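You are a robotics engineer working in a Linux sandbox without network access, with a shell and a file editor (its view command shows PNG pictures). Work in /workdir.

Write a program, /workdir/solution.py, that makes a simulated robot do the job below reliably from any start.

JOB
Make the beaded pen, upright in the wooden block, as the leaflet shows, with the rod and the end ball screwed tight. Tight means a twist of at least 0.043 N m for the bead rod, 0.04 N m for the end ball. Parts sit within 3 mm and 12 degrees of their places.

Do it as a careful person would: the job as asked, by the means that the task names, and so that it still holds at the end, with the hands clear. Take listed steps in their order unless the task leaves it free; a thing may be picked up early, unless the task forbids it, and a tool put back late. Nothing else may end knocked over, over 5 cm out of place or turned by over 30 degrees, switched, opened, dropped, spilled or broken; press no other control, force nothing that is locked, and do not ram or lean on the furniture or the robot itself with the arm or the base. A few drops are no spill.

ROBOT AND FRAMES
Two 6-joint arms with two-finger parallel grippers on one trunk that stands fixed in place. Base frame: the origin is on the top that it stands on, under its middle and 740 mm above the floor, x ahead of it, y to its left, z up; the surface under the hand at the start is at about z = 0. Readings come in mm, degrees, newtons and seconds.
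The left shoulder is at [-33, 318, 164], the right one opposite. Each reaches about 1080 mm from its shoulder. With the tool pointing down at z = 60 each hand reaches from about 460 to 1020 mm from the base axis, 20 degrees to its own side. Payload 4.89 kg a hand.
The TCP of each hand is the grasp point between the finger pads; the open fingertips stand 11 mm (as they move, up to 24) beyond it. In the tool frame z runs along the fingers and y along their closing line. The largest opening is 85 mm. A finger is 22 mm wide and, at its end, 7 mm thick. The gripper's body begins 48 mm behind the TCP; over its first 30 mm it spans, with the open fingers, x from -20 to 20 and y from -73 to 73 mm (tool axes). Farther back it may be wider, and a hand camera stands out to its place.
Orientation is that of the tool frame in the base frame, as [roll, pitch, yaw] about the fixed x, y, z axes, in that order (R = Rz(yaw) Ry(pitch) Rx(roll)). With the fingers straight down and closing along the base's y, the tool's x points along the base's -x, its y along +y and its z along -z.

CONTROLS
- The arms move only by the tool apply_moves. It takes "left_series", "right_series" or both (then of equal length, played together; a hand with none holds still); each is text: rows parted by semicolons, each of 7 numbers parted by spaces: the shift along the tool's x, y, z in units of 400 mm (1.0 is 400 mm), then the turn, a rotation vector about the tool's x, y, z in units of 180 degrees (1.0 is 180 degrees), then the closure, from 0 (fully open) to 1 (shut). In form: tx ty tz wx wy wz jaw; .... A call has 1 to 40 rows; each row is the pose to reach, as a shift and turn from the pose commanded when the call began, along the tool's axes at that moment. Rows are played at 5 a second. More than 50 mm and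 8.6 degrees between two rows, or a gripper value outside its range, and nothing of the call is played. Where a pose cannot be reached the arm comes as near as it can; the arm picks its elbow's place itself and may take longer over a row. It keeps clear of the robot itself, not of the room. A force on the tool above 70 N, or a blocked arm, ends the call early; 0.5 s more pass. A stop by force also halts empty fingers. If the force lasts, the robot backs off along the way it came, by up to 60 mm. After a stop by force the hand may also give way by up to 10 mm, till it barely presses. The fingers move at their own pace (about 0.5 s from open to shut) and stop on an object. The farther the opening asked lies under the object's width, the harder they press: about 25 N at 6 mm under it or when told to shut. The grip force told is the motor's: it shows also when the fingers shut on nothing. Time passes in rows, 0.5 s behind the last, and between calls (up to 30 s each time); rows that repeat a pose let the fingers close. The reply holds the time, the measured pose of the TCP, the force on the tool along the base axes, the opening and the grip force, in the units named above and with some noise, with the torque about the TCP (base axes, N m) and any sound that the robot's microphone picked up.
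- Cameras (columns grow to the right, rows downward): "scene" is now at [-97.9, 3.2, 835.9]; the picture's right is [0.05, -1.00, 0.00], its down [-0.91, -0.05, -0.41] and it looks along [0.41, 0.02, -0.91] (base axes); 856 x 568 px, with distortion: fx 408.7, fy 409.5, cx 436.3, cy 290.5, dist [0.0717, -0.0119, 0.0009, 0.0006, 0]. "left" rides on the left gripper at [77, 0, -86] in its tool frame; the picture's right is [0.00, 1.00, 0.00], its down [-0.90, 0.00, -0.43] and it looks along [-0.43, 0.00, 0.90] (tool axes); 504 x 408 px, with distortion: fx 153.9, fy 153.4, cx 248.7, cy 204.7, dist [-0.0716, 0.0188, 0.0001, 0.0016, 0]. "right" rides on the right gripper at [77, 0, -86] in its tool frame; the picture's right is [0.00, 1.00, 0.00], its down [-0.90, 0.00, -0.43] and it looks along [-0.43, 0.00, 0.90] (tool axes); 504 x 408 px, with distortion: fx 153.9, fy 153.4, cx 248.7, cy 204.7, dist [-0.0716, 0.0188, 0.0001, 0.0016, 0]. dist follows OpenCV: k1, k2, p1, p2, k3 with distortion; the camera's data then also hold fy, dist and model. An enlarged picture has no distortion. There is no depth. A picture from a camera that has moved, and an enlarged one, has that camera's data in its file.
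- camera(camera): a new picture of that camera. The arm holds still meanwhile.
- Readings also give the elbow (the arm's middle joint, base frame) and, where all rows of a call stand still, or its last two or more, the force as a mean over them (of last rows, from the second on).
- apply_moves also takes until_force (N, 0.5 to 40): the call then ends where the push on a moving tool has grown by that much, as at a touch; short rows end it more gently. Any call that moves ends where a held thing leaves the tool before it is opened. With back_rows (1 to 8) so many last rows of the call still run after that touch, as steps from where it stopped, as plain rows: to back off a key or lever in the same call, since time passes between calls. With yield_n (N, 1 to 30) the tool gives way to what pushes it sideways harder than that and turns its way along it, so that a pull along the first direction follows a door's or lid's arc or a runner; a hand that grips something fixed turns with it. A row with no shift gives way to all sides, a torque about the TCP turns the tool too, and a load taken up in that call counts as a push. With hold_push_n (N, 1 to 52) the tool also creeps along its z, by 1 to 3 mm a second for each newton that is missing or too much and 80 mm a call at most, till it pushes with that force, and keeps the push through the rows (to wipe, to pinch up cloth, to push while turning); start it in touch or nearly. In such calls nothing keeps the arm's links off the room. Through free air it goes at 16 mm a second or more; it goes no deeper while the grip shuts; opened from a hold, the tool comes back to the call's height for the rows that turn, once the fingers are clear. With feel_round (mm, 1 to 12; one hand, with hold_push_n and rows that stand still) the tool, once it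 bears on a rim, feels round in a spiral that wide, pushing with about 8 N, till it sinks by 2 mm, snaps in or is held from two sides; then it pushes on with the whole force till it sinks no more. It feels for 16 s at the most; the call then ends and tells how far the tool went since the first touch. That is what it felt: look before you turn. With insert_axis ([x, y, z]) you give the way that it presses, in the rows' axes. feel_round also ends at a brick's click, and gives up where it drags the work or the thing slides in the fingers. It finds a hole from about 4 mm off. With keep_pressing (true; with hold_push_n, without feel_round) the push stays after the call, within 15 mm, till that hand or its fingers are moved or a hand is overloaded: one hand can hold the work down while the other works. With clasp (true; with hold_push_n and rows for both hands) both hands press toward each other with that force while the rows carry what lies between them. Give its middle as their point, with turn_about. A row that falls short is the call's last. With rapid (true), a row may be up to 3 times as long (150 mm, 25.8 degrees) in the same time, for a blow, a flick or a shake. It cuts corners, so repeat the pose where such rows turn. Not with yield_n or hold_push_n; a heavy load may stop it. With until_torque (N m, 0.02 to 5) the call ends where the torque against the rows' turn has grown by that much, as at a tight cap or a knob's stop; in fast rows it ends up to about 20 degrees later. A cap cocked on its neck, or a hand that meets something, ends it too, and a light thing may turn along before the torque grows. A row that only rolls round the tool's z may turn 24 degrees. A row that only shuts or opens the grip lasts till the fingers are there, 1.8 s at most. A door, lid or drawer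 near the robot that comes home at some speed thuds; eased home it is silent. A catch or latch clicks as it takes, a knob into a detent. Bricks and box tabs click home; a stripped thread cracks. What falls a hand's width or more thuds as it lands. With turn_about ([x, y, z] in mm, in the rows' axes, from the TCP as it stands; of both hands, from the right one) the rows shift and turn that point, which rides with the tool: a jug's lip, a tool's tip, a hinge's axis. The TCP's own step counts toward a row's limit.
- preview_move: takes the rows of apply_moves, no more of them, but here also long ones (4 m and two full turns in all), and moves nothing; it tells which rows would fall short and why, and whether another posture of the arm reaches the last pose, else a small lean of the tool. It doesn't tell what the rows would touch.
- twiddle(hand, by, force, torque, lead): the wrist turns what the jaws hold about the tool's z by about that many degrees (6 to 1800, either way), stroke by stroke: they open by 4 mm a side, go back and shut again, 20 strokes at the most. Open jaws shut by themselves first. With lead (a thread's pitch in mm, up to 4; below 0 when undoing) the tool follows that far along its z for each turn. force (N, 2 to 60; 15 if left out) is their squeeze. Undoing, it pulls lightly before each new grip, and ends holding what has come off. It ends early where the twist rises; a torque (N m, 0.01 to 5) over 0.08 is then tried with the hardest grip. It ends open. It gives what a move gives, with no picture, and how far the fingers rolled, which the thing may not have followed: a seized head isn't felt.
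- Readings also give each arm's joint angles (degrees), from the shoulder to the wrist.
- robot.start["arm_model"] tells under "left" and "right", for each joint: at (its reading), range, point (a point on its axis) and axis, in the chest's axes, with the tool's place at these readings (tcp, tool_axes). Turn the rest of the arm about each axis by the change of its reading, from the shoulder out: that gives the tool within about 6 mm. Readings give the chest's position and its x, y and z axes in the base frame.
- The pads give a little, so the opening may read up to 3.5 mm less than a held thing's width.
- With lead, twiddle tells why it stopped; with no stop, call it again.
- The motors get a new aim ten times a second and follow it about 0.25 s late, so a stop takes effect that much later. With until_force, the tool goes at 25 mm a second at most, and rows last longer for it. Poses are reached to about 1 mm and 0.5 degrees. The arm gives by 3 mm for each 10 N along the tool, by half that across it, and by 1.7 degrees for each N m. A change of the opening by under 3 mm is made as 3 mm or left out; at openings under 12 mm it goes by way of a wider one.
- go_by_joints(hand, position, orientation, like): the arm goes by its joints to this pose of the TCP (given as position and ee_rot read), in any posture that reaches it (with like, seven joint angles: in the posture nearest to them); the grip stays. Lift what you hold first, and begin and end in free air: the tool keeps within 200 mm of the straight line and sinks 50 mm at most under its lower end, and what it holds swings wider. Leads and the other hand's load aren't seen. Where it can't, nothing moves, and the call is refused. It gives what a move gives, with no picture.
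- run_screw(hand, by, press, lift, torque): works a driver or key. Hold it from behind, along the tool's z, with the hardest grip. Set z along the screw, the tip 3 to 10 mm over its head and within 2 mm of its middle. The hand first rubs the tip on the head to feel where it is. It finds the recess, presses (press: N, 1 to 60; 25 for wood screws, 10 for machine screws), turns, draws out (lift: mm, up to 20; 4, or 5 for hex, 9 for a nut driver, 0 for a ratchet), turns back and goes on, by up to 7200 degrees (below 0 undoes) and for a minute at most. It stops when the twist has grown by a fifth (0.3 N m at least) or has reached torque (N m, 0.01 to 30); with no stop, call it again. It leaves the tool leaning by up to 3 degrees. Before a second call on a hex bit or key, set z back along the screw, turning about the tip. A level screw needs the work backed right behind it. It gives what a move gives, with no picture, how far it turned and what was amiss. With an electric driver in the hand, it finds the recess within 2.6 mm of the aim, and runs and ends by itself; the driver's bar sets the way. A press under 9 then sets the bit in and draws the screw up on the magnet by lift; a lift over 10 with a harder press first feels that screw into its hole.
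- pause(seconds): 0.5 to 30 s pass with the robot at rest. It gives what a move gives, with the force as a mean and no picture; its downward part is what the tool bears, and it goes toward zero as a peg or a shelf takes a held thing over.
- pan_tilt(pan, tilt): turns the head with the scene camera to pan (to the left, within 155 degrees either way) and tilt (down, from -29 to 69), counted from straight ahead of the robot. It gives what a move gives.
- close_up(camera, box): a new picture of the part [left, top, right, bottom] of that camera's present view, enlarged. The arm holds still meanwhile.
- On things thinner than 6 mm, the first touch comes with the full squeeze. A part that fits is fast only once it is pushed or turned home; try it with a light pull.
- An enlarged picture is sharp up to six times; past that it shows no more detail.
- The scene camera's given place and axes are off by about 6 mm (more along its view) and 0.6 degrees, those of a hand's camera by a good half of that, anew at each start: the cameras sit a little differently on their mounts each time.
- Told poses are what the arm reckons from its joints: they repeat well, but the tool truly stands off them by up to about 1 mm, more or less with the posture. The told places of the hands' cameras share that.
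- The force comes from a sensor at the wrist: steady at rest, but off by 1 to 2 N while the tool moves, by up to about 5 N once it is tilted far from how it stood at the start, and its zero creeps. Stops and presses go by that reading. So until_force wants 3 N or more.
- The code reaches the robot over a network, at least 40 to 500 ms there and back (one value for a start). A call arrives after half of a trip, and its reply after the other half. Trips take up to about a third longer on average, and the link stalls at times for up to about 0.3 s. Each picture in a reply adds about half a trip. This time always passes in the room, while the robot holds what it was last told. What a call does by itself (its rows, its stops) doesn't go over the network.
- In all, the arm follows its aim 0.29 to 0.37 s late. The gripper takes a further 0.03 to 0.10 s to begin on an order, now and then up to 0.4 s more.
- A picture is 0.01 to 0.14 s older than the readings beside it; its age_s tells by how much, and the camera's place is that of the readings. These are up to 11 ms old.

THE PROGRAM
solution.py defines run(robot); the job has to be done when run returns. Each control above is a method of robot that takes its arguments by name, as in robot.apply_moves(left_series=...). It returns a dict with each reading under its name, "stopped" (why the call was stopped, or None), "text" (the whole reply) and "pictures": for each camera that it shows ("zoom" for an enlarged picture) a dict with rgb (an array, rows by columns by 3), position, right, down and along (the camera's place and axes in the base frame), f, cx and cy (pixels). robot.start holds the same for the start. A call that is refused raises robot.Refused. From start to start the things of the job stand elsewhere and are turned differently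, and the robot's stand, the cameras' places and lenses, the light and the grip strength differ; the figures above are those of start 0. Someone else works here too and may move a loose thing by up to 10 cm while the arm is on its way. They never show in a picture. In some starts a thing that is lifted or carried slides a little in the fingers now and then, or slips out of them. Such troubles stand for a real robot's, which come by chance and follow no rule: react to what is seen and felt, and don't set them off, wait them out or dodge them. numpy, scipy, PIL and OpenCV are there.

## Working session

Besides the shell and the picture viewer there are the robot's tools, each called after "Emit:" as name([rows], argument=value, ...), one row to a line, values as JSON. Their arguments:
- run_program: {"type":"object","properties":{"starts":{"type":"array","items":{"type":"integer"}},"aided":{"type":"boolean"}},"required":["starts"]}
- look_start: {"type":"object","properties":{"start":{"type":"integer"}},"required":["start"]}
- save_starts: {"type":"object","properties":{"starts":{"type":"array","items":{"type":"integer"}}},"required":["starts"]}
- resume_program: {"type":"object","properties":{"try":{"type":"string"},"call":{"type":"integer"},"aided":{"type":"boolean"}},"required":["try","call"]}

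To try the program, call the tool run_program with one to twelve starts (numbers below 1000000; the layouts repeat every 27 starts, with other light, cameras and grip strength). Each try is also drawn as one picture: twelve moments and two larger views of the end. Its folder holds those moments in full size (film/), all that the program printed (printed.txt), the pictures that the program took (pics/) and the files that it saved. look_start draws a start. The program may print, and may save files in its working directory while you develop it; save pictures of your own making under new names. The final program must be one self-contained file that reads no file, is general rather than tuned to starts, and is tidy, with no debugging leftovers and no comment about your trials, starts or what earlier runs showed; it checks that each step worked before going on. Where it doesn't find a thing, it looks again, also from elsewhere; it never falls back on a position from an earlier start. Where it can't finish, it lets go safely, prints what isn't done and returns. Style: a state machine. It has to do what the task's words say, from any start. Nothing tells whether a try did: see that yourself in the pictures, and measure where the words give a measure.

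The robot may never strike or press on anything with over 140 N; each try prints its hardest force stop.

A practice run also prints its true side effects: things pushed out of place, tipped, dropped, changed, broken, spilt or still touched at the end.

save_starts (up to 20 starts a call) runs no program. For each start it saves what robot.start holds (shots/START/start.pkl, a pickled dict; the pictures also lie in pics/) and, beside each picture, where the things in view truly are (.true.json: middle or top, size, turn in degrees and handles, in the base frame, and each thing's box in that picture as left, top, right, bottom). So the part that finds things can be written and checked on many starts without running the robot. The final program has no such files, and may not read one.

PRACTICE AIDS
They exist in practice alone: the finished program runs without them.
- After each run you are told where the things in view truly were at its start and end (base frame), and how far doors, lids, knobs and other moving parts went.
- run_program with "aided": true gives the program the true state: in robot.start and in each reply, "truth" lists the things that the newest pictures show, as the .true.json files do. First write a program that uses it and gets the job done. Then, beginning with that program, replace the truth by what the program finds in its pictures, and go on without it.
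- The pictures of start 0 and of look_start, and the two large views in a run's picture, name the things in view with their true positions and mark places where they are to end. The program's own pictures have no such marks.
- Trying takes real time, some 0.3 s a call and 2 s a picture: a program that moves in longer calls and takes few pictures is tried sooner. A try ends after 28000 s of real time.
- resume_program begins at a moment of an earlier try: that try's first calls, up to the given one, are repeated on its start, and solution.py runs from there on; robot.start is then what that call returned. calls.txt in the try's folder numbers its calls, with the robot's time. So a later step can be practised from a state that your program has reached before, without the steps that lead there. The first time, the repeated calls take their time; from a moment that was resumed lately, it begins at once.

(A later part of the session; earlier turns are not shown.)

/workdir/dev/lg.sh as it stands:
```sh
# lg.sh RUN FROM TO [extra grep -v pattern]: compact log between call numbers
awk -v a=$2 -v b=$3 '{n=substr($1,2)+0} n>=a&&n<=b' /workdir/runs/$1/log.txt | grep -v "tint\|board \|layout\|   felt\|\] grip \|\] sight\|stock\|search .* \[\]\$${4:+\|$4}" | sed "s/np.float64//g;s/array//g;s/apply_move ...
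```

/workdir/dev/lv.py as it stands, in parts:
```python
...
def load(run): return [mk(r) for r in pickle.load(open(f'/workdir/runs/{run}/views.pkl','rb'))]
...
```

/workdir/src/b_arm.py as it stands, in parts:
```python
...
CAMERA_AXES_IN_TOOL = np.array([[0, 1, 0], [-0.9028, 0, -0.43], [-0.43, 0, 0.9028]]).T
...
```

Emit:
run_program(starts=[78], aided=true)

```text
start 78: the program ran to its end; ended at 1248 s after 678 calls; force stops 0; side effects: none; picture: runs/055_start78/film.png
truly, at the start (base frame, mm): wooden pen block middle [214.0, -65.0, 23.0], turned -108.0 degrees; short pen barrel middle [349.0, 191.0, 54.0], turned -83.0 degrees; brass ink cartridge middle [359.0, 122.0, 57.0], turned -83.0 degrees; pink bead middle [243.0, -217.0, 31.0], turned -63.0 degrees; gold spacer middle [340.0, -285.0, 28.0], turned -63.0 degrees; white bead middle [218.0, -289.0, 32.0], turned -63.0 degrees; big teal bead middle [267.0, -264.0, 34.0], turned -63.0 degrees; yellow bead middle [292.0, -192.0, 32.0], turned -63.0 degrees; gold spacer middle [194.0, -242.0, 28.0], turned -63.0 degrees; pink bead middle [291.0, -310.0, 31.0], turned -63.0 degrees; bead rod middle [265.0, 180.0, 66.0], turned -83.0 degrees; end ball middle [274.0, 111.0, 32.0], turned -83.0 degrees; beaded pen leaflet middle [543.0, -122.0, 133.0], turned -88.0 degrees; mica tub middle [615.0, -670.0, 35.0], turned -74.0 degrees; black bead middle [316.0, -239.0, 31.0], turned -63.0 degrees; pen parts board middle [314.0, 151.0, 24.0], turned -83.0 degrees
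truly, at the end (base frame, mm): wooden pen block middle [213.0, -65.0, 23.0], turned -107.0 degrees; short pen barrel middle [214.0, -65.0, 46.0], turned -132.0 degrees; pink bead middle [214.0, -65.0, 100.0], turned -94.0 degrees; gold spacer middle [214.0, -65.0, 153.0], turned -97.0 degrees; white bead middle [214.0, -65.0, 116.0], turned -95.0 degrees; big teal bead middle [214.0, -65.0, 130.0], turned -98.0 degrees; yellow bead middle [213.0, -65.0, 144.0], turned -99.0 degrees; gold spacer middle [214.0, -65.0, 108.0], turned -97.0 degrees; pink bead middle [213.0, -65.0, 160.0], turned -94.0 degrees; bead rod middle [214.0, -65.0, 124.0], turned -133.0 degrees; end ball middle [214.0, -65.0, 173.0], turned -52.0 degrees
barrel: in place
cartridge: in place
bead rod: the barrel is not where it should be
bead rod: the right hand did not arrive (stopped in row 3 (right hand): the force on the tool changed by as much as was asked; the commanded pose now lies on the row's line, as far along as the tool got)
bead rod: the right hand did not arrive (stopped in row 3 (right hand): the force on the tool changed by as much as was asked; the commanded pose now lies on the row's line, as far along as the tool got)
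bead rod: the right hand did not arrive (stopped in row 3 (right hand): the force on the tool changed by as much as was asked; the commanded pose now lies on the row's line, as far along as the tool got)
bead rod: the right hand did not arrive (stopped in row 3 (right hand): the force on the tool changed by as much as was asked; the commanded pose now lies on the row's line, as far along as the tool got)
bead rod: the right hand did not arrive (stopped in row 3 (right hand): the force on the tool changed by as much as was asked; the commanded pose now lies on the row's line, as far along as the tool got)
bead rod: the right hand did not arrive (stopped in row 3 (right hand): the force on the tool changed by as much as was asked; the commanded pose now lies on the row's line, as far along as the tool got)
bead rod: the right hand did not arrive (stopped in row 3 (right hand): the force on the tool changed by as much as was asked; the commanded pose now lies on the row's line, as far along as the tool got)
bead rod: the barrel is not where it should be
bead rod: in place
pink bead: in place
gold spacer: in place
white bead: in place
teal bead: in place
yellow bead: in place
gold spacer: in place
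pink bead: in place
end ball: in place
The pen is finished.
```

```bash
cd /workdir; grep -n "== set_rod" runs/055_start78/log.txt | head -3; sh dev/lg.sh 055_start78 125 185
```

```text
84:[115] == set_rod 205.9
97:[129] == set_rod 226.1
110:[140] == set_rod 240.1
[125] line [-0.56 0.01 49.84] [-0.19 0.02 49.85] 0.521 #38
[125] gauge [ -0.12 0.07 -26.9 ] [-0.19 0. 49.1 ] 0.05 [('bead rod', [224, -63, 145], -130, 0)]
[127] STOP row 5 (right hand): touch [214.4, -64.9, 154.7] [1.1, -0.4, 0.4]
[127] sink 105 True 105.6 [ 1.1 -0.4 0.4]
[128] STOP row 4 (right hand): touch [214.4, -65, 154.7] [1, -0.2, 0.9]
[128] sink 100.3 True 105.6 [ 1. -0.2 0.9]
[128] == retry 224.6
[129] NOTE miss 1 [('bead rod', [214, -65, 146], -131, 0)]
[129] == set_rod 226.1
[131] SLID bead rod [-0.39 0.31 28.9 0. ] [ 0.25 0.07 28.9 5. ] at [215.1 -54.6 174.9]
[132] line [-1.89 0.26 59.08] [-0.19 0. 49.1 ] 0.572 #39
[132] gauge [ -0.12 0.27 -20.46] [-0.19 0.21 55.54] 0.05 [('bead rod', [215, -55, 146], -52, 5)]
[136] pinpoint barrel [214.56 -63.97 78.96] [ 0.24 0.31 -2.04] 0.3 [#40, #41]
[136] TROUBLE the barrel is not where it should be
[136] == recover 234.7
[140] [('bead rod', [289, 37, 352], -138, 5)]
[140] == set_rod 240.1
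[144] line [-0.23 0.08 55.54] [-0.19 0.21 55.54] 0.455 #43
[144] gauge [ -0.12 0.14 -20.55] [-0.19 0.08 55.45] 0.05 [('bead rod', [206, -60, 207], 18, 5)]
[148] pinpoint barrel [214.12 -63.43 90.92] [-0.21 0.85 9.92] 0.37 [#44, #45]
[149] line [-0.11 0.17 55.44] [-0.19 0.08 55.45] 0.549 #46
[149] gauge [ -0.12 0.24 -20.41] [-0.19 0.17 55.59] 0.05 [('bead rod', [216, -55, 151], -61, 5)]
[151] STOP row 3 (right hand): touch [214.3, -62.9, 174.3] [1.4, 0.7, 1.3]
[151] sink 105 True 118.7 [1.4 0.7 1.3]
[152] SLID bead rod [ 0.25 0.07 28.9 5. ] [ 0.93 0.08 28.29 1. ] at [214.2 -63.3 174.3]
[152] STOP row 4 (right hand): touch [214.2, -63.3, 174.3] [0.8, 0.2, 0.3]
[152] sink 100.3 True 118.7 [0.8 0.2 0.3]
[152] == retry 262.5
[153] NOTE miss 2 [('bead rod', [214, -64, 166], -60, 2)]
[153] == set_rod 264.0
[156] line [-1.82 0.03 55.59] [-0.19 0.17 55.59] 0.409 #47
[156] gauge [ -0.12 0.05 -23.72] [-0.19 -0.01 52.28] 0.05 [('bead rod', [205, -61, 165], 20, 1)]
[157] STOP row 3 (right hand): touch [205.4, -60.2, 190.7] [1.3, 0.4, 1.2]
[158] STOP row 3 (right hand): touch [205.2, -60.3, 190.7] [0.6, 0.1, 0.6]
[158] TROUBLE the right hand did not arrive (stopped in row 3 (right hand): touch commanded pose now lies on the row's line, as far along as the tool got)
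[158] == recover 270.4
[162] [('bead rod', [289, 36, 352], -136, 1)]
[162] == set_rod 278.4
[166] line [-0.32 0.02 52.28] [-0.19 -0.01 52.28] 0.457 #49
[166] gauge [ -0.12 0.08 -23.98] [-0.19 0.02 52.02] 0.05 [('bead rod', [224, -61, 206], -120, 2)]
[167] STOP row 11 (right hand): touch [224.3, -60.9, 190.7] [0.7, 0.2, 0.7]
[168] STOP row 3 (right hand): touch [224.3, -61.2, 190.7] [0.9, -0.1, 0.6]
[168] TROUBLE the right hand did not arrive (stopped in row 3 (right hand): touch commanded pose now lies on the row's line, as far along as the tool got)
[168] == recover 290.4
[172] [('bead rod', [290, 36, 351], -136, 2)]
[172] == set_rod 295.3
[176] line [ 0. 0.04 52.02] [-0.19 0.02 52.02] 0.482 #51
[176] gauge [ -0.12 0.11 -23.6 ] [-0.19 0.04 52.4 ] 0.05 [('bead rod', [215, -55, 206], -50, 2)]
[177] STOP row 11 (right hand): touch [215.3, -54.8, 190.7] [1.1, -0.2, 0.5]
[178] STOP row 3 (right hand): touch [214.9, -54.4, 190.7] [1, -0.3, 0.9]
[178] TROUBLE the right hand did not arrive (stopped in row 3 (right hand): touch commanded pose now lies on the row's line, as far along as the tool got)
[178] == recover 308.0
[182] [('bead rod', [290, 35, 351], -136, 3)]
[182] == set_rod 314.0
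```

```bash
cd /workdir; sh dev/lg.sh 055_start78 105 126; grep -n "def find(" -A42 src/c_view.py; ls dev
```

```text
[107] == pick 187.2
[110] pick bead rod [265.55 180.48 114. ] [ 2.74 -1.35 0. ] 0.548 #33
[112] pick bead rod [265.29 180.85 114. ] [-0.26 0.36 0. ] 0.75 #34
[114] gripped 1.9 38.5 [ 1.6 -0.4 -0.4]
[115] == set_rod 205.9
[120] line [-3.52 0.12 56.49] [-0.19 -0.07 56.5 ] 0.552 #35
[120] gauge [ -0.12 0.08 -26.15] [-0.19 0.02 49.85] 0.05 [('bead rod', [215, -54, 206], -51, 0)]
[124] pinpoint barrel [214.34 -64.84 81.7 ] [ 0.01 -0.56 0.7 ] 0.584 [#36, #37]
[125] line [-0.56 0.01 49.84] [-0.19 0.02 49.85] 0.521 #38
[125] gauge [ -0.12 0.07 -26.9 ] [-0.19 0. 49.1 ] 0.05 [('bead rod', [224, -63, 145], -130, 0)]
105:    def find(self, shape, guess, radius, sideways=None):
106-        """Fit the outline shape(point, eye) near a guess, at its height. Gives the point and the match."""
107-        right, pitch = unit(at_height(self.axes[:, 0], 0)), self.grain(guess)
108-        spots = guess + box_points(radius, sideways or radius, 0, pitch) @ [np.cross(UP, right), right, UP]
109-        rough = spots[self.votes(shape, guess, spots).argmax()]
110-        best = minimize(lambda d: -self.match(shape(rough + [*d, 0], self.eye)), [0, 0], method="Nelder-Mead",
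111-                        options={"initial_simplex": [[0, 0], [0.2, 0], [0, 0.2]], "xatol": 0.01, "fatol": 1e-3})
112-        return rough + [*best.x, 0], -best.fun
113-
114-    def likely_spots(self, shape, middle, radius):
115-        """The few places on the level of `middle` where a shape matches best."""
116-        spots = middle + box_points(radius, radius, 0, self.grain(middle))
117-        votes, found = self.votes(shape, middle, spots), []
118-        for _ in range(8):
119-            found.append(spots[votes.argmax()])
120-            votes[np.linalg.norm(spots - found[-1], axis=1) < 8] = -1
121-        return found
122-
123-    def colour(self, point, radius, white):
124-        """Hue, saturation and brightness of a round thing where it is most colourful; highlights bleach the rest."""
125-        spots = np.vstack([globe(point, share * radius, self.eye) for share in (0.6, 0.75, 0.85)])
126-        colours = sample(self.rgb, self.pixels(spots)) / white
127-        chroma = np.ptp(colours, axis=1)
128-        hue, saturation, value = colorsys.rgb_to_hsv(*np.median(colours[chroma >= np.percentile(chroma, 60)], axis=0))
129-        return 360 * hue, saturation, value
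130-
131-    def plan(self, corner, shape, z, pitch):
132-        """The picture as a map of the level z: rows run along x and columns along y from `corner`."""
133-        i, j = np.indices(shape)
134-        grid = self.pixels(np.dstack([corner[0] + pitch * i, corner[1] + pitch * j, np.full(shape, z)]))
135-        return cv2.remap(self.rgb, grid.astype(np.float32), None, cv2.INTER_LINEAR, borderValue=(0, 0, 0))
136-
137-
138-def box_points(x, y, z, pitch):
139-    """Points that fill a box with these half sides."""
140-    sides = [np.arange(-half, half + 1e-6, step) for half, step in ((x, pitch), (y, pitch), (z, 0.5))]
141-    return np.stack(np.meshgrid(*sides), axis=-1).reshape(-1, 3)
142-
143-
144-def find_in_all(views, shape, guess, radius, rise):
145-    """Where a shape matches in several views at once, up to `rise` above or below the guess, and how well."""
146-    spots = guess + box_points(radius, radius, rise, 0.2)
147-    rough = spots[sum(view.votes(shape, guess, spots, slack=0.3) for view in views).argmax()]
bases.py
bl.sh
build.py
collect.py
e1.py
e2.py
e3.py
e4.py
e5.py
e6.py
e7.py
e8.py
ed.py
ev.sh
final.py
kin.py
last.sh
lay.py
lg.sh
lib0.py
lv.py
mont.py
plan.py
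rec.py
sv.py
t1.py
t2.py
t3.py
t4.py
t5.py
t_axis.py
t_col.py
t_map.py
t_tip.py
t_x.py
tw.py
x1.py
x2.py
x3.py
x4.py
x5.py
x6.py
x7.py
x8.py
x9.py
```

```bash
cd /workdir; cat dev/lv.py dev/sv.py | head -80; sed -n 1,104p src/c_view.py
```

```text
# load recorded views
import sys,pickle,types,numpy as np,cv2,glob
_src=''.join(open(f).read() for f in sorted(glob.glob('/workdir/src/*.py')))
exec(compile(_src,'src','exec'),globals())
def mk(r,corr=True):
    pic=dict(r['pic']); pic['rgb']=cv2.imdecode(pic['rgb'],1)
    h=types.SimpleNamespace(place=r['place'],axes=r['axes'],camera_shift=r['shift'] if corr else np.zeros(3),camera_turn=r['turn'] if corr else np.eye(3),name=r['hand'],opening=r['w'])
    v=View(pic,h); v.r=r; v.tag=r['tag']; v.hand=r['hand']; return v
def load(run): return [mk(r) for r in pickle.load(open(f'/workdir/runs/{run}/views.pkl','rb'))]
def img(v): return np.ascontiguousarray(v.rgb.astype(np.uint8)[...,::-1])
def draw(im,v,curves,col=(0,255,0),r=1,k=1,o=(0,0)):
    for w,c in curves:
        for p in v.pixels(c): cv2.circle(im,(int(round(((p[0]+.5)*k-.5-o[0])*16)),int(round(((p[1]+.5)*k-.5-o[1])*16))),r*12,col if w>0 else (0,0,255),-1,cv2.LINE_AA,4)
def mont(ims,cols,out,size=(420,340),labels=None):
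    o=[]
    for k,i in enumerate(ims):
        i=cv2.resize(i,size,interpolation=cv2.INTER_AREA if i.shape[1]>size[0] else cv2.INTER_CUBIC)
        if labels: cv2.putText(i,str(labels[k]),(4,14),0,.45,(0,255,255),1)
        o.append(i)
    while len(o)%cols:o.append(np.zeros_like(o[0]))
    cv2.imwrite(out,np.vstack([np.hstack(o[i:i+cols]) for i in range(0,len(o),cols)]))
np.set_printoptions(precision=2,suppress=True,linewidth=160)

def crop(v,p,outl=(),half=80,k=2.5,dy=0):
    c=v.pixels(p).astype(int)+[0,dy]; im=np.pad(img(v),((600,600),(600,600),(0,0)))[c[1]+600-half:c[1]+600+half,c[0]+600-half:c[0]+600+half]
    im=cv2.resize(im,None,fx=k,fy=k,interpolation=cv2.INTER_CUBIC); draw(im,v,outl,k=k,o=(c-half)*k); return im
# sv.py run idx... : montage of recorded views with fitted outlines
exec(open('/workdir/dev/lv.py').read())
run=sys.argv[1]; R=pickle.load(open(f'/workdir/runs/{run}/views.pkl','rb'))
idx=[]; opts=[a for a in sys.argv[2:] if a[0].isalpha()]
for a in sys.argv[2:]:
    if a[0].isalpha(): continue
    if ':' in a: x,y=a.split(':'); idx+=list(range(int(x),min(int(y or 9999),len(R))))
    else: idx.append(int(a)%len(R))
ims=[]
for i in idx:
    v=mk(R[i]); im=img(v)
    if 'crop' in opts:
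        ims.append(cv2.resize(im[104:304,152:352],(400,400),interpolation=cv2.INTER_CUBIC))
        if 'raw' not in opts:
            for f in R[i]['finds']: draw(ims[-1],v,f[4],k=2,o=(304,208))
        continue
    if 'raw' not in opts:
        for f in R[i]['finds']: draw(im,v,f[4])
    ims.append(im)
n=len(ims); cols=min(n,3 if n in(5,6,9) else 4 if n<=12 else 5)
sz=(400,400) if 'crop' in opts else (504,408) if cols<=3 else (420,340)
if cols==5: sz=(sz[0]*4//5,sz[1]*4//5)
mont(ims,cols,'/workdir/tmp/a.png',sz,['%d %s'%(i,[w for w in R[i]['who'] if w not in('sight','g','run')][0]) for i in idx])
# --------------------------------------------------------------------------- pictures


def to_pixels(seen, lens):
    """Pixels of points that are given in the camera's own axes."""
    x, y = np.moveaxis(seen[..., :2] / np.maximum(seen[..., 2:], 1.0), -1, 0)
    if "dist" in lens:
        k1, k2, p1, p2, k3 = lens["dist"]
        r2 = x * x + y * y
        radial = 1 + r2 * (k1 + r2 * (k2 + r2 * k3))
        x, y = (x * radial + 2 * p1 * x * y + p2 * (r2 + 2 * x * x),
                y * radial + 2 * p2 * x * y + p1 * (r2 + 2 * y * y))
    return np.stack([lens["cx"] + lens["f"] * x, lens["cy"] + lens.get("fy", lens["f"]) * y], axis=-1)


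def sample(image, pixels):
    """Bilinear values of an image at an N x 2 array of pixels, zero outside."""
    height, width = image.shape[:2]
    inside = (pixels >= 0).all(1) & (pixels[:, 0] < width - 1) & (pixels[:, 1] < height - 1)
    pixels = np.where(inside[:, None], pixels, 0)
    (u, v), (a, b) = pixels.astype(int).T, (pixels % 1).T[:, :, None]
    mixed = ((image[v, u] * (1 - a) + image[v, u + 1] * a) * (1 - b)
             + (image[v + 1, u] * (1 - a) + image[v + 1, u + 1] * a) * b)
    return mixed * inside[:, None]


class View:
    """A hand camera's picture with its corrected pose, and the tool's pose at that moment."""

    def __init__(self, picture, hand):
        self.lens = picture
        self.rgb = picture["rgb"].astype(np.float32)
        self.told_eye = np.array(picture["position"], float)
        self.told_axes = np.column_stack([picture[k] for k in ("right", "down", "along")])
        self.tool_axes = self.told_axes @ CAMERA_AXES_IN_TOOL.T
        self.tool_place = self.told_eye - self.tool_axes @ CAMERA_IN_TOOL
        self.correct(hand.camera_shift, hand.camera_turn)
        smooth = cv2.GaussianBlur(np.sqrt(self.rgb), (0, 0), 1.1)
        self.slopes = np.dstack([cv2.Sobel(smooth, cv2.CV_32F, *d, ksize=3) / 8 for d in ((1, 0), (0, 1))])

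    def correct(self, shift, turn):
        """Apply the error of the camera's mounting, given in the tool's axes."""
        self.eye = self.told_eye + self.tool_axes @ shift
        self.axes = self.tool_axes @ turn @ self.tool_axes.T @ self.told_axes

    def pixels(self, points):
        return to_pixels((np.asarray(points, float) - self.eye) @ self.axes, self.lens)

    def grain(self, point):
        """The size of a pixel at a point."""
        return np.linalg.norm(point - self.eye) / self.lens["f"]

    def on_level(self, point, z):
        """Where the line of sight through a point meets the height z."""
        return self.eye + (point - self.eye) * (z - self.eye[2]) / (point[2] - self.eye[2])

    def in_tool(self, point):
        return self.tool_axes.T @ (point - self.tool_place)

    def from_tool(self, point):
        return self.tool_place + self.tool_axes @ point

    def trace(self, outline):
        """Pixels, unit normals and weights along an outline: a list of (weight, curve in space)."""
        points, normals, weights = [], [], []
        for weight, curve in outline:
            line = self.pixels(curve)
            along = np.gradient(line, axis=0)
            points.append(line)
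            normals.append(along[:, ::-1] * [1, -1] / (np.linalg.norm(along, axis=1, keepdims=True) + 1e-9))
            weights.append(np.full(len(line), weight / len(line)))
        weights = np.concatenate(weights)
        return np.vstack(points), np.vstack(normals), weights / weights[weights > 0].sum()

    @staticmethod
    def edginess(slopes, nx, ny):
        """0 to 1: how clearly an edge with that normal shows."""
        gx, gy = slopes[..., :3], slopes[..., 3:]
        across = np.linalg.norm(gx * nx + gy * ny, axis=-1)
        along = np.linalg.norm(gx * ny - gy * nx, axis=-1)
        strength = np.maximum(across - along, 0)
        return strength / (strength + 0.25)

    def match(self, outline):
        """Up to 1: how well the picture's edges follow an outline. Curves of negative weight must not show."""
        points, normals, weights = self.trace(outline)
        return float(weights @ self.edginess(sample(self.slopes, points), normals[:, :1], normals[:, 1:]))

    def votes(self, shape, guess, spots, slack=0.0):
        """How well a shape would match at, or within `slack` of, each of the spots near a guess."""
        points, normals, weights = self.trace(shape(guess, self.eye))
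        shifts = np.round(self.pixels(spots) - self.pixels(guess)).astype(int)
        width, height = np.ptp(shifts, axis=0) + 1
        padded = np.pad(self.slopes, ((height, height), (width, width), (0, 0)))
        tally = np.zeros((height, width))
        corners = np.round(points).astype(int) + shifts.min(axis=0) + [width, height]
        for (u, v), normal, weight in zip(corners, normals, weights):
            window = padded[max(v, 0):max(v + height, 0), max(u, 0):max(u + width, 0)]
            if window.shape[:2] == tally.shape:
                tally += weight * self.edginess(window, *normal)
        tally = maximum_filter(tally, 1 + 2 * round(slack / self.grain(guess)))
        columns, rows = (shifts - shifts.min(axis=0)).T
        return tally[rows, columns]
```

```bash
cd /workdir; python3 dev/sv.py 055_start78 35 38 39 43 crop; cp tmp/a.png tmp/a1.png; python3 dev/sv.py 055_start78 35 38 39 43 crop raw; python3 -c "
import cv2,numpy as np
cv2.imwrite('/workdir/tmp/a.png',np.vstack([cv2.imread('/workdir/tmp/a1.png'),cv2.imread('/workdir/tmp/a.png')]))"
```

```text
(no output)
```

View /workdir/tmp/a.png

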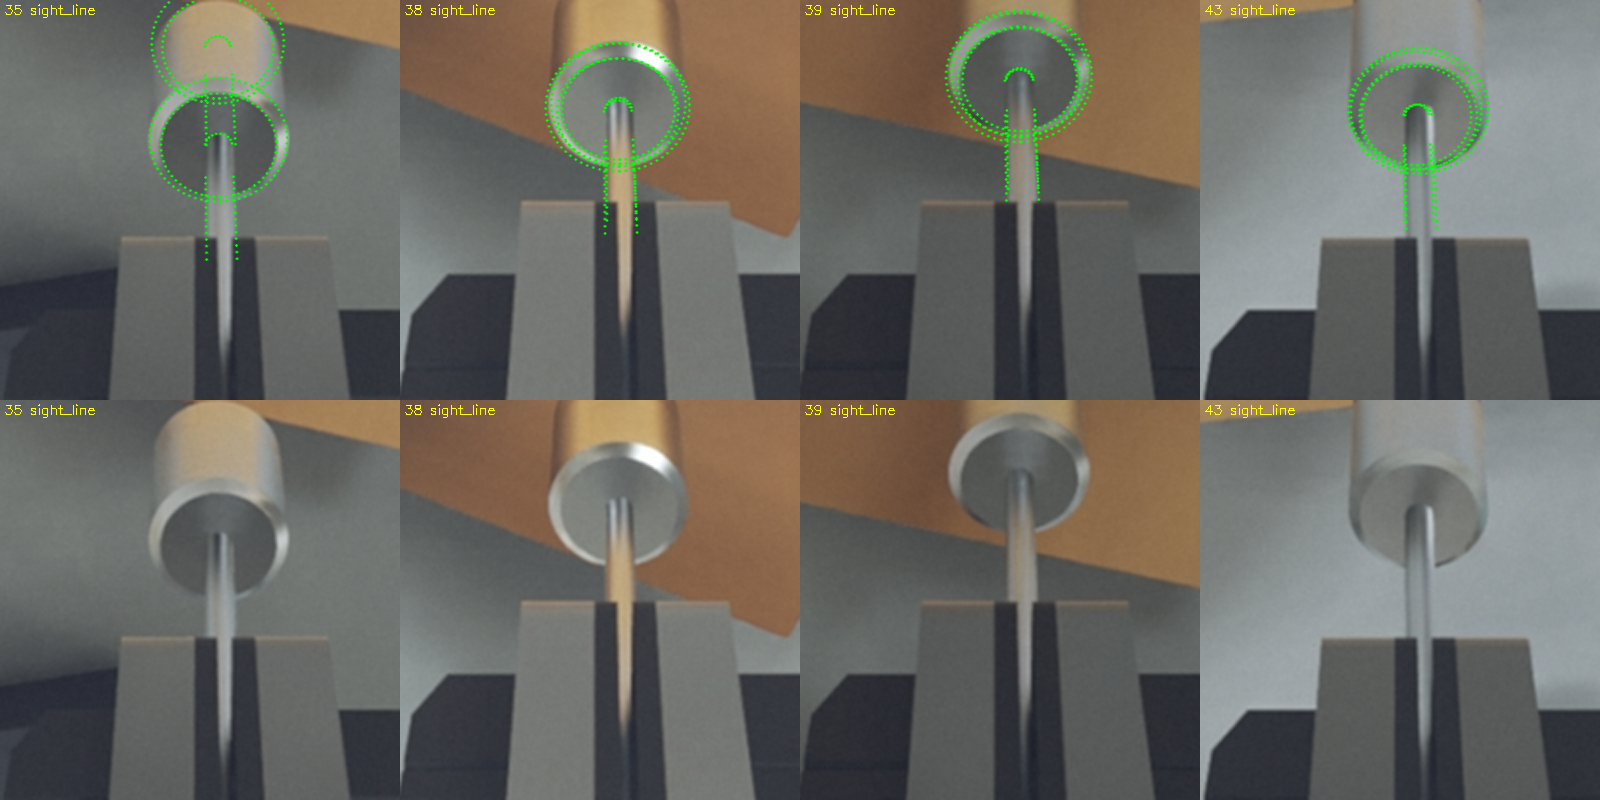

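```bash
cd /workdir; grep "calibration\|sight \| line \|gauge\|pick \|pinpoint\|check" runs/055_start78/log.txt | head -48 | cut -c1-190; echo; for d in runs/053_start* runs/048_start*; do awk '/== set_rod/{on=1} /== leave/{on=0} on&&/ line /{printf "%s | ", $0} END{print ""}' $d/log.txt | cut -c1-200; done
```

```text
[10] sight block's hole [215.69 -64.01  46.  ] [-0.31  1.99  0.  ] 0.797 #1
[12] sight block's hole [216.6 -65.6  46. ] [ 0.91 -1.59  0.  ] 0.744 #2
[14] sight block's hole [216.49 -64.47  46.  ] [1.13 0.82 0.  ] 0.629 #3
[16] sight block's hole [214.7  -65.72  46.  ] [ 0.27 -0.5   0.  ] 0.745 #4
[18] sight block's hole [214.43 -65.1   46.  ] [-0.07  0.15  0.  ] 0.749 #5
[20] sight block's hole [214.48 -65.19  46.  ] [0.06 0.03 0.  ] 0.745 #6
[22] sight block's hole [214.37 -65.24  46.  ] [-0.06 -0.03  0.  ] 0.874 #7
[22] calibration left [  1.11  -1.03  -7.91   0.15   0.22   0.05 214.43 -65.22] 0.0468
[34] sight block's hole [208.42 -69.06  46.  ] [ 1.42 -6.06  0.  ] 0.824 #9
[36] sight block's hole [209.74 -58.13  46.  ] [ 1.31 10.93  0.  ] 0.783 #10
[38] sight block's hole [214.24 -63.62  46.  ] [-0.4   0.53  0.  ] 0.758 #11
[40] sight block's hole [213.5  -65.34  46.  ] [-1.33 -0.83  0.  ] 0.798 #12
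[42] sight block's hole [214.58 -64.43  46.  ] [-0.01  0.29  0.  ] 0.734 #13
[44] sight block's hole [214.56 -64.45  46.  ] [0.08 0.19 0.  ] 0.77 #14
[46] sight block's hole [214.38 -64.92  46.  ] [-0.12 -0.35  0.  ] 0.785 #15
[46] calibration right [ -7.73  -2.03  -2.6   -0.09   0.24  -0.08 214.53 -64.62] 0.136
[49] == pick 83.7
[52] pick barrel [349.89 191.04  89.  ] [ 1.81 -2.01  0.  ] 0.684 #17
[54] pick barrel [349.99 191.75  89.  ] [0.09 0.71 0.  ] 0.654 #18
[62]    line [-3.65 -0.12 -0.4 ] [-0.61  0.   -0.4 ] 0.531 #19
[62] gauge [-0.61 -0.2  -4.08] [-0.59 -0.25 49.92] -0.025 [('short pe', [215.0, -56.0, 200.0], -50.0, 0)]
[66] pinpoint block's hole [214.58 -64.45  45.57] [ 0.05  0.17 -0.43] 0.786 [#20, #21]
[67]    line [-0.91  0.6  -4.07] [-0.61 -0.2  -4.08] 0.483 #22
[67] gauge [-0.61  0.59 -4.43] [-0.59  0.55 49.57] -0.025 [('short pe', [223.0, -64.0, 92.0], -130.0, 0)]
[72] == check 128.8
[75] check barrel [214.33 -64.28  81.  ] [-0.25  0.17  0.  ] 0.614 #23 [('wooden p', [214.0, -65.0, 23.0], -108.0, 0), ('short pe', [214.0, -65.0, 46.0], -130.0, 0)]
[78] == pick 135.7
[81] pick cartridge [359.82 123.58  96.  ] [ 2.6  -0.07  0.  ] 0.394 #25
[83] pick cartridge [359.71 123.6   96.  ] [-0.1   0.02  0.  ] 0.633 #26
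[94] pinpoint barrel [214.39 -64.37  81.31] [ 0.06 -0.09  0.31] 0.645 [#27, #28]
[95]    line [-3.03  0.11  8.49] [ 0.48 -0.    8.5 ] 0.613 #29
[96]    line [ 1.59  0.09 74.77] [ 0.44 -0.09 74.78] 0.535 #30
[96] gauge [0.48 0.   3.78] [ 1.59  0.09 74.77] -0.898 [('brass in', [222.0, -63.0, 133.0], -127.0, 2)]
[101] == check 180.5
[104] check cartridge [214.57 -65.54  90.  ] [ 0.24 -1.26  0.  ] 0.5 #31 [('wooden p', [214.0, -65.0, 23.0], -108.0, 0), ('brass in', [214.0, -65.0, 51.0], -130.0, 1)]
[107] == pick 187.2
[110] pick bead rod [265.55 180.48 114.  ] [ 2.74 -1.35  0.  ] 0.548 #33
[112] pick bead rod [265.29 180.85 114.  ] [-0.26  0.36  0.  ] 0.75 #34
[120]    line [-3.52  0.12 56.49] [-0.19 -0.07 56.5 ] 0.552 #35
[120] gauge [ -0.12   0.08 -26.15] [-0.19  0.02 49.85] 0.05 [('bead rod', [215.0, -54.0, 206.0], -51.0, 0)]
[124] pinpoint barrel [214.34 -64.84  81.7 ] [ 0.01 -0.56  0.7 ] 0.584 [#36, #37]
[125]    line [-0.56  0.01 49.84] [-0.19  0.02 49.85] 0.521 #38
[125] gauge [ -0.12   0.07 -26.9 ] [-0.19  0.   49.1 ] 0.05 [('bead rod', [224.0, -63.0, 145.0], -130.0, 0)]
[132]    line [-1.89  0.26 59.08] [-0.19  0.   49.1 ] 0.572 #39
[132] gauge [ -0.12   0.27 -20.46] [-0.19  0.21 55.54] 0.05 [('bead rod', [215.0, -55.0, 146.0], -52.0, 5)]
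[136] pinpoint barrel [214.56 -63.97  78.96] [ 0.24  0.31 -2.04] 0.3 [#40, #41]
[144]    line [-0.23  0.08 55.54] [-0.19  0.21 55.54] 0.455 #43
[144] gauge [ -0.12   0.14 -20.55] [-0.19  0.08 55.45] 0.05 [('bead rod', [206.0, -60.0, 207.0], 18.0, 5)]

[120]    line [ 1.38 -0.02 55.8 ] [ 0.39 -0.07 55.8 ] 0.59 #35 | [125]    line [ 0.42  0.19 57.6 ] [ 0.39 -0.01 57.59] 0.622 #38 | 
[120]    line [ 1.39 -0.27 55.6 ] [-0.15 -0.03 55.6 ] 0.601 #35 | [125]    line [-0.19 -0.16 58.54] [-0.15 -0.23 58.55] 0.64 #38 | 
[121]    line [ 0.63 -0.14 55.99] [ 0.38  0.03 56.  ] 0.53 #35 | [126]    line [ 0.46  0.1  56.45] [ 0.38 -0.12 56.45] 0.607 #38 | 
[121]    line [ 0.56 -0.15 56.19] [ 0.07  0.07 56.2 ] 0.653 #35 | [126]    line [ 0.07 -0.02 57.11] [ 0.07 -0.14 57.1 ] 0.514 #38 | 
[120]    line [ 0.76 -0.12 56.4 ] [ 0.14 -0.03 56.4 ] 0.59 #35 | [125]    line [ 0.36 -0.12 57.54] [ 0.14 -0.15 57.54] 0.542 #38 | 
[120]    line [ 0.6  -0.02 55.8 ] [ 0.12  0.07 55.8 ] 0.597 #35 | [125]    line [ 0.21 -0.05 56.71] [ 0.12 -0.02 56.7 ] 0.561 #38 | 
[121]    line [ 1.49 -0.04 55.8 ] [ 0.12  0.07 55.8 ] 0.611 #35 | [126]    line [ 0.14  0.13 58.33] [ 0.12 -0.03 58.33] 0.611 #38 | 
[121]    line [ 0.7  -0.15 56.5 ] [ 0.23  0.03 56.5 ] 0.674 #35 | [126]    line [ 0.36 -0.2  57.36] [ 0.23 -0.14 57.36] 0.514 #38 | 
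[133]    line [ 1.49 -0.07 56.1 ] [ 0.16  0.   56.1 ] 0.639 #39 | [138]    line [ 0.16  0.02 58.61] [ 0.16 -0.04 58.62] 0.547 #42 | 
[121]    line [ 1.45 -0.23 56.1 ] [ 0.5 -0.  56.1] 0.538 #35 | [126]    line [ 0.65 -0.06 57.98] [ 0.5  -0.2  57.98] 0.532 #38 | 
[120]    line [ 0.96 -0.12 55.99] [ 0.09 -0.03 56.  ] 0.635 #35 | [125]    line [ 0.05 -0.09 57.65] [ 0.09 -0.16 57.65] 0.544 #38 | 
[121]    line [ 1.19  0.1  56.29] [ 0.56  0.   56.3 ] 0.561 #35 | [126]    line [ 0.69  0.26 57.46] [ 0.56  0.1  57.46] 0.537 #38 | 
[121]    line [ 1.24  0.14 55.89] [-0.02  0.03 55.9 ] 0.585 #35 | [126]    line [-0.01  0.12 58.27] [-0.02  0.13 58.27] 0.567 #38 | 
[121]    line [ 1.23 -0.04 55.8 ] [-0.32  0.03 55.8 ] 0.623 #35 | [126]    line [-0.32 -0.14 58.82] [-0.32 -0.04 58.83] 0.585 #38 | 
[121]    line [ 0.82  0.09 56.  ] [ 0.12  0.   56.  ] 0.664 #35 | [126]    line [ 0.33  0.17 57.33] [ 0.12  0.08 57.34] 0.588 #38 | 
[121]    line [ 1.91 -0.19 56.  ] [ 0.23  0.03 56.  ] 0.675 #35 | [126]    line [ 1.1  -0.11 59.16] [ 0.23 -0.12 59.17] 0.599 #38 | 
[121]    line [ 1.46  0.01 56.19] [ 0.52 -0.   56.2 ] 0.583 #35 | [126]    line [ 0.37  0.04 58.04] [ 0.52  0.02 58.04] 0.596 #38 | 
[120]    line [ 0.58 -0.08 55.9 ] [-0.69 -0.1  55.9 ] 0.617 #35 | [125]    line [-0.58 -0.01 58.21] [-0.69 -0.05 58.22] 0.573 #38 | 
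[120]    line [ 0.29  0.01 55.6 ] [-0.29  0.03 55.6 ] 0.606 #35 | [125]    line [-0.21  0.04 56.69] [-0.29 -0.02 56.69] 0.653 #38 | 
[121]    line [ 0.42  0.14 56.  ] [ 0.34  0.07 56.  ] 0.554 #35 | [126]    line [ 0.37  0.1  56.13] [ 0.34  0.14 56.14] 0.552 #38 | [133]    line [ 0.35  0.07 56.17] [ 0.34  0.1  56.18] 0.624 #39 | [1
```

```bash
cd /workdir; grep -n "CAMERA_IN_TOOL\|CAMERA_AXES_IN_TOOL\|tool_place\|tool_axes\|in_tool\|from_tool" src/*.py; cat > dev/x10.py <<'E'
import pickle,glob,numpy as np
from scipy.spatial.transform import Rotation
np.set_printoptions(precision=2,suppress=True,linewidth=200)
exec(open('/workdir/src/a_head.py').read())
for d in sorted(glob.glob('/workdir/runs/04[3-58]_*')+glob.glob('/workdir/runs/05[35]_*')):
    R=pickle.load(open(d+'/views.pkl','rb')); out=[]
    for h in ('left','right'):
        P=np.array([r['axes'].T@(np.array(r['pic']['position'])-r['place']) for r in R if r['hand']==h])
        Q=np.array([Rotation.from_matrix(r['axes'].T@np.column_stack([r['pic'][k] for k in('right','down','along')])@CAMERA_AXES_IN_TOOL.T).as_rotvec(degrees=True) for r in R if r['hand']==h])
        out.append(f"{np.median(P,0)} sd {P.std(0)} rot {np.median(Q,0)}")
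    print(d[14:],*out)
E
python3 dev/x10.py; grep -n "CAMERA" -A1 src/a_head.py src/b_arm.py
```

```text
src/b_arm.py:7:CAMERA_IN_TOOL = np.array([77.0, 0.0, -86.0])
src/b_arm.py:8:CAMERA_AXES_IN_TOOL = np.array([[0, 1, 0], [-0.9028, 0, -0.43], [-0.43, 0, 0.9028]]).T
src/b_arm.py:214:        seen = CAMERA_AXES_IN_TOOL.T @ (self.axes.T @ (point - self.place) - CAMERA_IN_TOOL)
src/c_view.py:35:        self.tool_axes = self.told_axes @ CAMERA_AXES_IN_TOOL.T
src/c_view.py:36:        self.tool_place = self.told_eye - self.tool_axes @ CAMERA_IN_TOOL
src/c_view.py:43:        self.eye = self.told_eye + self.tool_axes @ shift
src/c_view.py:44:        self.axes = self.tool_axes @ turn @ self.tool_axes.T @ self.told_axes
src/c_view.py:57:    def in_tool(self, point):
src/c_view.py:58:        return self.tool_axes.T @ (point - self.tool_place)
src/c_view.py:60:    def from_tool(self, point):
src/c_view.py:61:        return self.tool_place + self.tool_axes @ point
src/d_things.py:243:        shape = tipped(shape, view.tool_axes @ self.axis)
src/d_things.py:244:        found, match = max((view.find(shape, view.from_tool(point - slide * self.axis), 6, 2) for slide in slides),
src/d_things.py:246:        log('   line', view.in_tool(found), point, match, view)
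src/d_things.py:247:        eye = view.in_tool(view.eye)
src/d_things.py:248:        return (eye, view.in_tool(found) - eye) if match > 0.33 else None
src/e_job.py:381:        across = view.tool_axes[:, 1]
src/e_job.py:382:        self.lower(hand.aim + axis + across * (across @ (foot - axis)) - view.from_tool([0, 0, HOLD_REACH]))
src/b_arm.py:7:CAMERA_IN_TOOL = np.array([77.0, 0.0, -86.0])
src/b_arm.py:8:CAMERA_AXES_IN_TOOL = np.array([[0, 1, 0], [-0.9028, 0, -0.43], [-0.43, 0, 0.9028]]).T
src/b_arm.py-9-
--
src/b_arm.py:214:        seen = CAMERA_AXES_IN_TOOL.T @ (self.axes.T @ (point - self.place) - CAMERA_IN_TOOL)
src/b_arm.py-215-        half = np.array([width, height]) / (2 * times)Traceback (most recent call last):
  File "/workdir/dev/x10.py", line 9, in <module>
    Q=np.array([Rotation.from_matrix(r['axes'].T@np.column_stack([r['pic'][k] for k in('right','down','along')])@CAMERA_AXES_IN_TOOL.T).as_rotvec(degrees=True) for r in R if r['hand']==h])
                                                                                                                 ^^^^^^^^^^^^^^^^^^^
NameError: name 'CAMERA_AXES_IN_TOOL' is not defined
```

```bash
cd /workdir; sed -i "s|^exec(open.*|CAMERA_AXES_IN_TOOL = np.array([[0, 1, 0], [-0.9028, 0, -0.43], [-0.43, 0, 0.9028]]).T|" dev/x10.py; python3 dev/x10.py
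```

```text
043_start27 [ 76.88   0.18 -85.57] sd [0.27 0.19 0.16] rot [-0.04 -0.03 -0.  ] [ 77.03  -0.14 -86.43] sd [0.23 0.32 0.17] rot [ 0.01 -0.04 -0.02]
043_start28 [ 76.87   0.04 -85.57] sd [0.22 0.17 0.18] rot [ 0.   -0.1   0.03] [ 76.99  -0.28 -86.37] sd [0.22 0.26 0.18] rot [ 0.08 -0.02  0.03]
043_start29 [ 76.71   0.   -85.67] sd [0.18 0.16 0.16] rot [-0.08 -0.06 -0.08] [ 76.72   0.24 -86.43] sd [0.28 0.21 0.13] rot [ 0.07 -0.06 -0.09]
043_start30 [ 76.81  -0.16 -85.4 ] sd [0.18 0.15 0.18] rot [ 0.01 -0.02 -0.  ] [ 76.43   0.   -86.5 ] sd [0.22 0.35 0.13] rot [-0.02 -0.01  0.03]
043_start31 [ 76.86   0.17 -85.47] sd [0.25 0.25 0.19] rot [ 0.04 -0.02  0.02] [ 77.11  -0.34 -86.43] sd [0.29 0.34 0.16] rot [0.02 0.01 0.02]
043_start32 [ 76.92   0.04 -85.63] sd [0.21 0.19 0.2 ] rot [-0.03 -0.02 -0.01] [ 76.87  -0.24 -86.37] sd [0.33 0.21 0.16] rot [-0.   -0.07 -0.01]
043_start33 [ 76.7    0.1  -85.53] sd [0.19 0.18 0.19] rot [-0.    0.02 -0.03] [ 77.06   0.22 -86.37] sd [0.23 0.28 0.16] rot [-0.04 -0.02 -0.02]
043_start34 [ 76.75   0.13 -85.67] sd [0.19 0.27 0.18] rot [-0.1  -0.09  0.01] [ 77.1    0.12 -86.4 ] sd [0.21 0.28 0.15] rot [ 0.04 -0.13 -0.01]
043_start35 [ 76.96   0.08 -85.55] sd [0.2  0.26 0.19] rot [ 0.03 -0.05 -0.11] [ 76.72  -0.26 -86.37] sd [0.26 0.22 0.15] rot [ 0.01  0.01 -0.1 ]
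043_start36 [ 76.84  -0.08 -85.53] sd [0.22 0.2  0.16] rot [ 0.01 -0.04  0.01] [ 76.67  -0.32 -86.4 ] sd [0.25 0.21 0.13] rot [0.04 0.01 0.  ]
044_start37 [ 76.9   -0.02 -85.53] sd [0.17 0.24 0.19] rot [-0.01 -0.02  0.02] [ 76.5    0.02 -86.4 ] sd [0.24 0.3  0.16] rot [-0.   -0.05  0.01]
044_start38 [ 76.77  -0.09 -85.63] sd [0.23 0.16 0.19] rot [-0.02  0.03 -0.  ] [ 76.55   0.14 -86.43] sd [0.28 0.31 0.15] rot [-0.04 -0.03  0.02]
044_start39 [ 76.79  -0.11 -85.63] sd [0.21 0.17 0.16] rot [ 0.07 -0.05  0.04] [ 76.58   0.14 -86.43] sd [0.2  0.34 0.15] rot [0.01 0.03 0.03]
044_start40 [ 76.84   0.08 -85.63] sd [0.21 0.17 0.2 ] rot [-0.04 -0.06  0.08] [ 77.06  -0.11 -86.4 ] sd [0.18 0.3  0.15] rot [ 0.08 -0.08  0.08]
044_start41 [ 77.01   0.1  -85.53] sd [0.23 0.17 0.22] rot [-0.02 -0.01  0.09] [ 77.02  -0.27 -86.47] sd [0.29 0.23 0.15] rot [-0.02 -0.01  0.09]
044_start42 [ 76.78   0.11 -85.3 ] sd [0.24 0.17 0.18] rot [-0.01 -0.05  0.03] [ 76.25  -0.11 -84.43] sd [0.24 0.35 0.16] rot [ 0.02 -0.04  0.03]
044_start43 [ 76.84  -0.1  -85.53] sd [0.22 0.16 0.14] rot [ 0.   -0.05 -0.  ] [ 76.74  -0.31 -86.43] sd [0.35 0.28 0.14] rot [ 0.03  0.01 -0.  ]
044_start44 [ 76.97  -0.02 -85.38] sd [0.23 0.22 0.18] rot [ 0.01 -0.04 -0.02] [ 76.57  -0.37 -86.53] sd [0.4  0.29 0.17] rot [ 0.02 -0.   -0.01]
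044_start45 [ 77.     0.16 -85.47] sd [0.25 0.19 0.15] rot [-0.08  0.01 -0.02] [ 76.93  -0.31 -86.5 ] sd [0.28 0.25 0.12] rot [ 0.   -0.09 -0.04]
044_start46 [ 76.78  -0.04 -85.67] sd [0.17 0.2  0.17] rot [-0.06 -0.    0.04] [ 76.63   0.13 -86.38] sd [0.21 0.24 0.16] rot [-0.03 -0.06  0.04]
045_start54 [ 76.64   0.09 -85.37] sd [0.18 0.25 0.17] rot [ 0.04 -0.02  0.1 ] [ 76.98   0.33 -86.47] sd [0.37 0.29 0.12] rot [0.01 0.03 0.11]
045_start55 [ 76.75  -0.01 -85.63] sd [0.17 0.23 0.2 ] rot [ 0.03 -0.05  0.04] [ 76.76   0.32 -86.47] sd [0.27 0.27 0.1 ] rot [0.01 0.02 0.04]
045_start56 [ 76.79  -0.02 -85.68] sd [0.25 0.23 0.2 ] rot [-0.03  0.02  0.02] [ 76.63   0.17 -86.5 ] sd [0.29 0.25 0.16] rot [-0.01 -0.08  0.  ]
045_start57 [ 76.65   0.08 -85.37] sd [0.19 0.18 0.18] rot [0.03 0.01 0.  ] [ 76.96   0.3  -86.53] sd [0.35 0.29 0.15] rot [-0.03  0.01  0.  ]
045_start58 [ 76.98  -0.03 -85.62] sd [0.2  0.15 0.18] rot [-0.01  0.06  0.05] [ 76.75  -0.24 -86.37] sd [0.28 0.22 0.14] rot [-0.1  -0.    0.07]
045_start59 [ 76.7    0.11 -85.43] sd [0.21 0.24 0.2 ] rot [-0.13  0.06  0.  ] [ 77.11   0.19 -86.47] sd [0.27 0.29 0.19] rot [-0.06 -0.14 -0.01]
045_start60 [ 77.33  -0.14 -85.35] sd [0.21 0.23 0.17] rot [-0.    0.01 -0.03] [ 77.53  -0.22 -85.94] sd [0.3  0.25 0.15] rot [-0.04 -0.04 -0.03]
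045_start61 [ 76.88   0.14 -85.53] sd [0.21 0.2  0.21] rot [-0.01 -0.03 -0.02] [ 76.95  -0.24 -86.4 ] sd [0.33 0.31 0.15] rot [-0.01 -0.02 -0.04]
045_start62 [ 76.71   0.05 -85.53] sd [0.19 0.19 0.2 ] rot [-0.01 -0.06 -0.04] [ 76.98   0.16 -86.4 ] sd [0.25 0.29 0.17] rot [ 0.03 -0.03 -0.05]
045_start63 [ 76.93   0.15 -85.57] sd [0.21 0.25 0.19] rot [0.03 0.03 0.03] [ 76.96  -0.25 -86.47] sd [0.33 0.31 0.16] rot [-0.05  0.01  0.03]
048_start64 [ 76.67  -0.03 -85.6 ] sd [0.19 0.17 0.14] rot [-0.01 -0.05 -0.03] [ 76.75   0.26 -86.43] sd [0.28 0.18 0.14] rot [ 0.   -0.03 -0.01]
048_start65 [ 76.94   0.03 -85.6 ] sd [0.22 0.22 0.17] rot [ 0.02  0.01 -0.03] [ 76.74  -0.37 -86.37] sd [0.34 0.22 0.16] rot [-0.05  0.01 -0.04]
048_start66 [ 76.8    0.1  -85.67] sd [0.27 0.16 0.19] rot [ 0.02  0.09 -0.01] [ 77.08   0.02 -86.37] sd [0.2  0.25 0.16] rot [-0.1  -0.03 -0.01]
048_start67 [ 76.57  -0.11 -85.47] sd [0.17 0.2  0.17] rot [ 0.01  0.04 -0.01] [ 76.65   0.29 -86.5 ] sd [0.36 0.29 0.14] rot [-0.05 -0.02 -0.03]
048_start68 [ 76.61   0.07 -85.53] sd [0.2  0.22 0.21] rot [ 0.09 -0.07 -0.04] [ 77.05   0.29 -86.5 ] sd [0.29 0.24 0.19] rot [ 0.04  0.05 -0.02]
048_start69 [ 76.94   0.1  -85.45] sd [0.19 0.21 0.26] rot [-0.    0.01 -0.04] [ 77.06  -0.42 -86.4 ] sd [0.32 0.3  0.14] rot [-0.02 -0.03 -0.04]
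048_start70 [ 76.88  -0.18 -85.4 ] sd [0.18 0.2  0.15] rot [-0.01 -0.05  0.03] [ 76.82  -0.38 -86.53] sd [0.35 0.32 0.16] rot [0.03 0.01 0.04]
048_start71 [ 79.04  -0.2  -84.44] sd [0.2  0.24 0.19] rot [0.07 0.05 0.09] [ 76.63  -0.27 -86.5 ] sd [0.29 0.27 0.17] rot [-0.1   0.05  0.09]
048_start72 [ 76.69   0.18 -85.47] sd [0.2  0.18 0.21] rot [-0.01  0.02 -0.01] [ 77.02   0.16 -86.37] sd [0.27 0.27 0.14] rot [-0.03 -0.04  0.  ]
048_start73 [ 76.83   0.12 -85.67] sd [0.2  0.17 0.18] rot [ 0.13  0.04 -0.02] [ 77.06  -0.21 -86.4 ] sd [0.22 0.31 0.17] rot [ 0.03  0.1  -0.02]
053_start20 [ 76.9   -0.1  -85.73] sd [0.17 0.15 0.21] rot [ 0.05 -0.02  0.03] [ 76.64  -0.15 -86.38] sd [0.24 0.3  0.17] rot [ 0.01  0.02 -0.  ]
053_start24 [ 76.76  -0.1  -85.4 ] sd [0.21 0.17 0.13] rot [ 0.04 -0.05 -0.03] [ 76.48  -0.01 -86.47] sd [0.29 0.36 0.16] rot [ 0.04  0.01 -0.05]
053_start47 [ 76.83   0.16 -85.43] sd [0.27 0.21 0.25] rot [-0.07 -0.1  -0.02] [ 77.21   0.12 -86.5 ] sd [0.31 0.37 0.14] rot [ 0.08 -0.08 -0.01]
053_start48 [ 76.98  -0.03 -85.43] sd [0.29 0.25 0.18] rot [-0.02 -0.03 -0.02] [ 76.57  -0.25 -86.47] sd [0.34 0.37 0.14] rot [ 0.01 -0.03 -0.04]
053_start49 [ 77.    -0.01 -85.3 ] sd [0.26 0.22 0.16] rot [ 0.01 -0.03 -0.04] [ 76.47  -0.37 -86.47] sd [0.38 0.28 0.14] rot [-0.02 -0.   -0.05]
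053_start50 [ 76.72   0.03 -85.48] sd [0.21 0.18 0.16] rot [ 0.05  0.   -0.02] [ 77.     0.26 -86.47] sd [0.34 0.29 0.18] rot [-0.01  0.02 -0.02]
053_start51 [ 76.9   -0.15 -85.44] sd [0.25 0.17 0.15] rot [0.02 0.01 0.06] [ 76.51  -0.19 -86.47] sd [0.26 0.35 0.15] rot [-0.01  0.01  0.08]
053_start52 [ 76.58   0.01 -85.47] sd [0.17 0.21 0.19] rot [ 0.03 -0.09 -0.15] [ 77.03   0.39 -86.57] sd [0.35 0.25 0.16] rot [ 0.07  0.   -0.14]
053_start53 [ 76.84  -0.15 -85.63] sd [0.24 0.2  0.17] rot [ 0.01 -0.01 -0.06] [ 76.43  -0.16 -86.4 ] sd [0.27 0.27 0.16] rot [-0.01 -0.01 -0.04]
053_start82 [ 76.65   0.02 -85.43] sd [0.19 0.22 0.14] rot [ 0.01 -0.01 -0.06] [ 76.96   0.39 -86.47] sd [0.38 0.25 0.19] rot [-0.   -0.   -0.06]
055_start78 [ 76.72  -0.01 -85.67] sd [0.18 0.16 0.18] rot [-0.09 -0.07 -0.  ] [ 80.01   0.18 -84.74] sd [0.21 0.31 0.17] rot [ 0.05 -0.08 -0.01]
```

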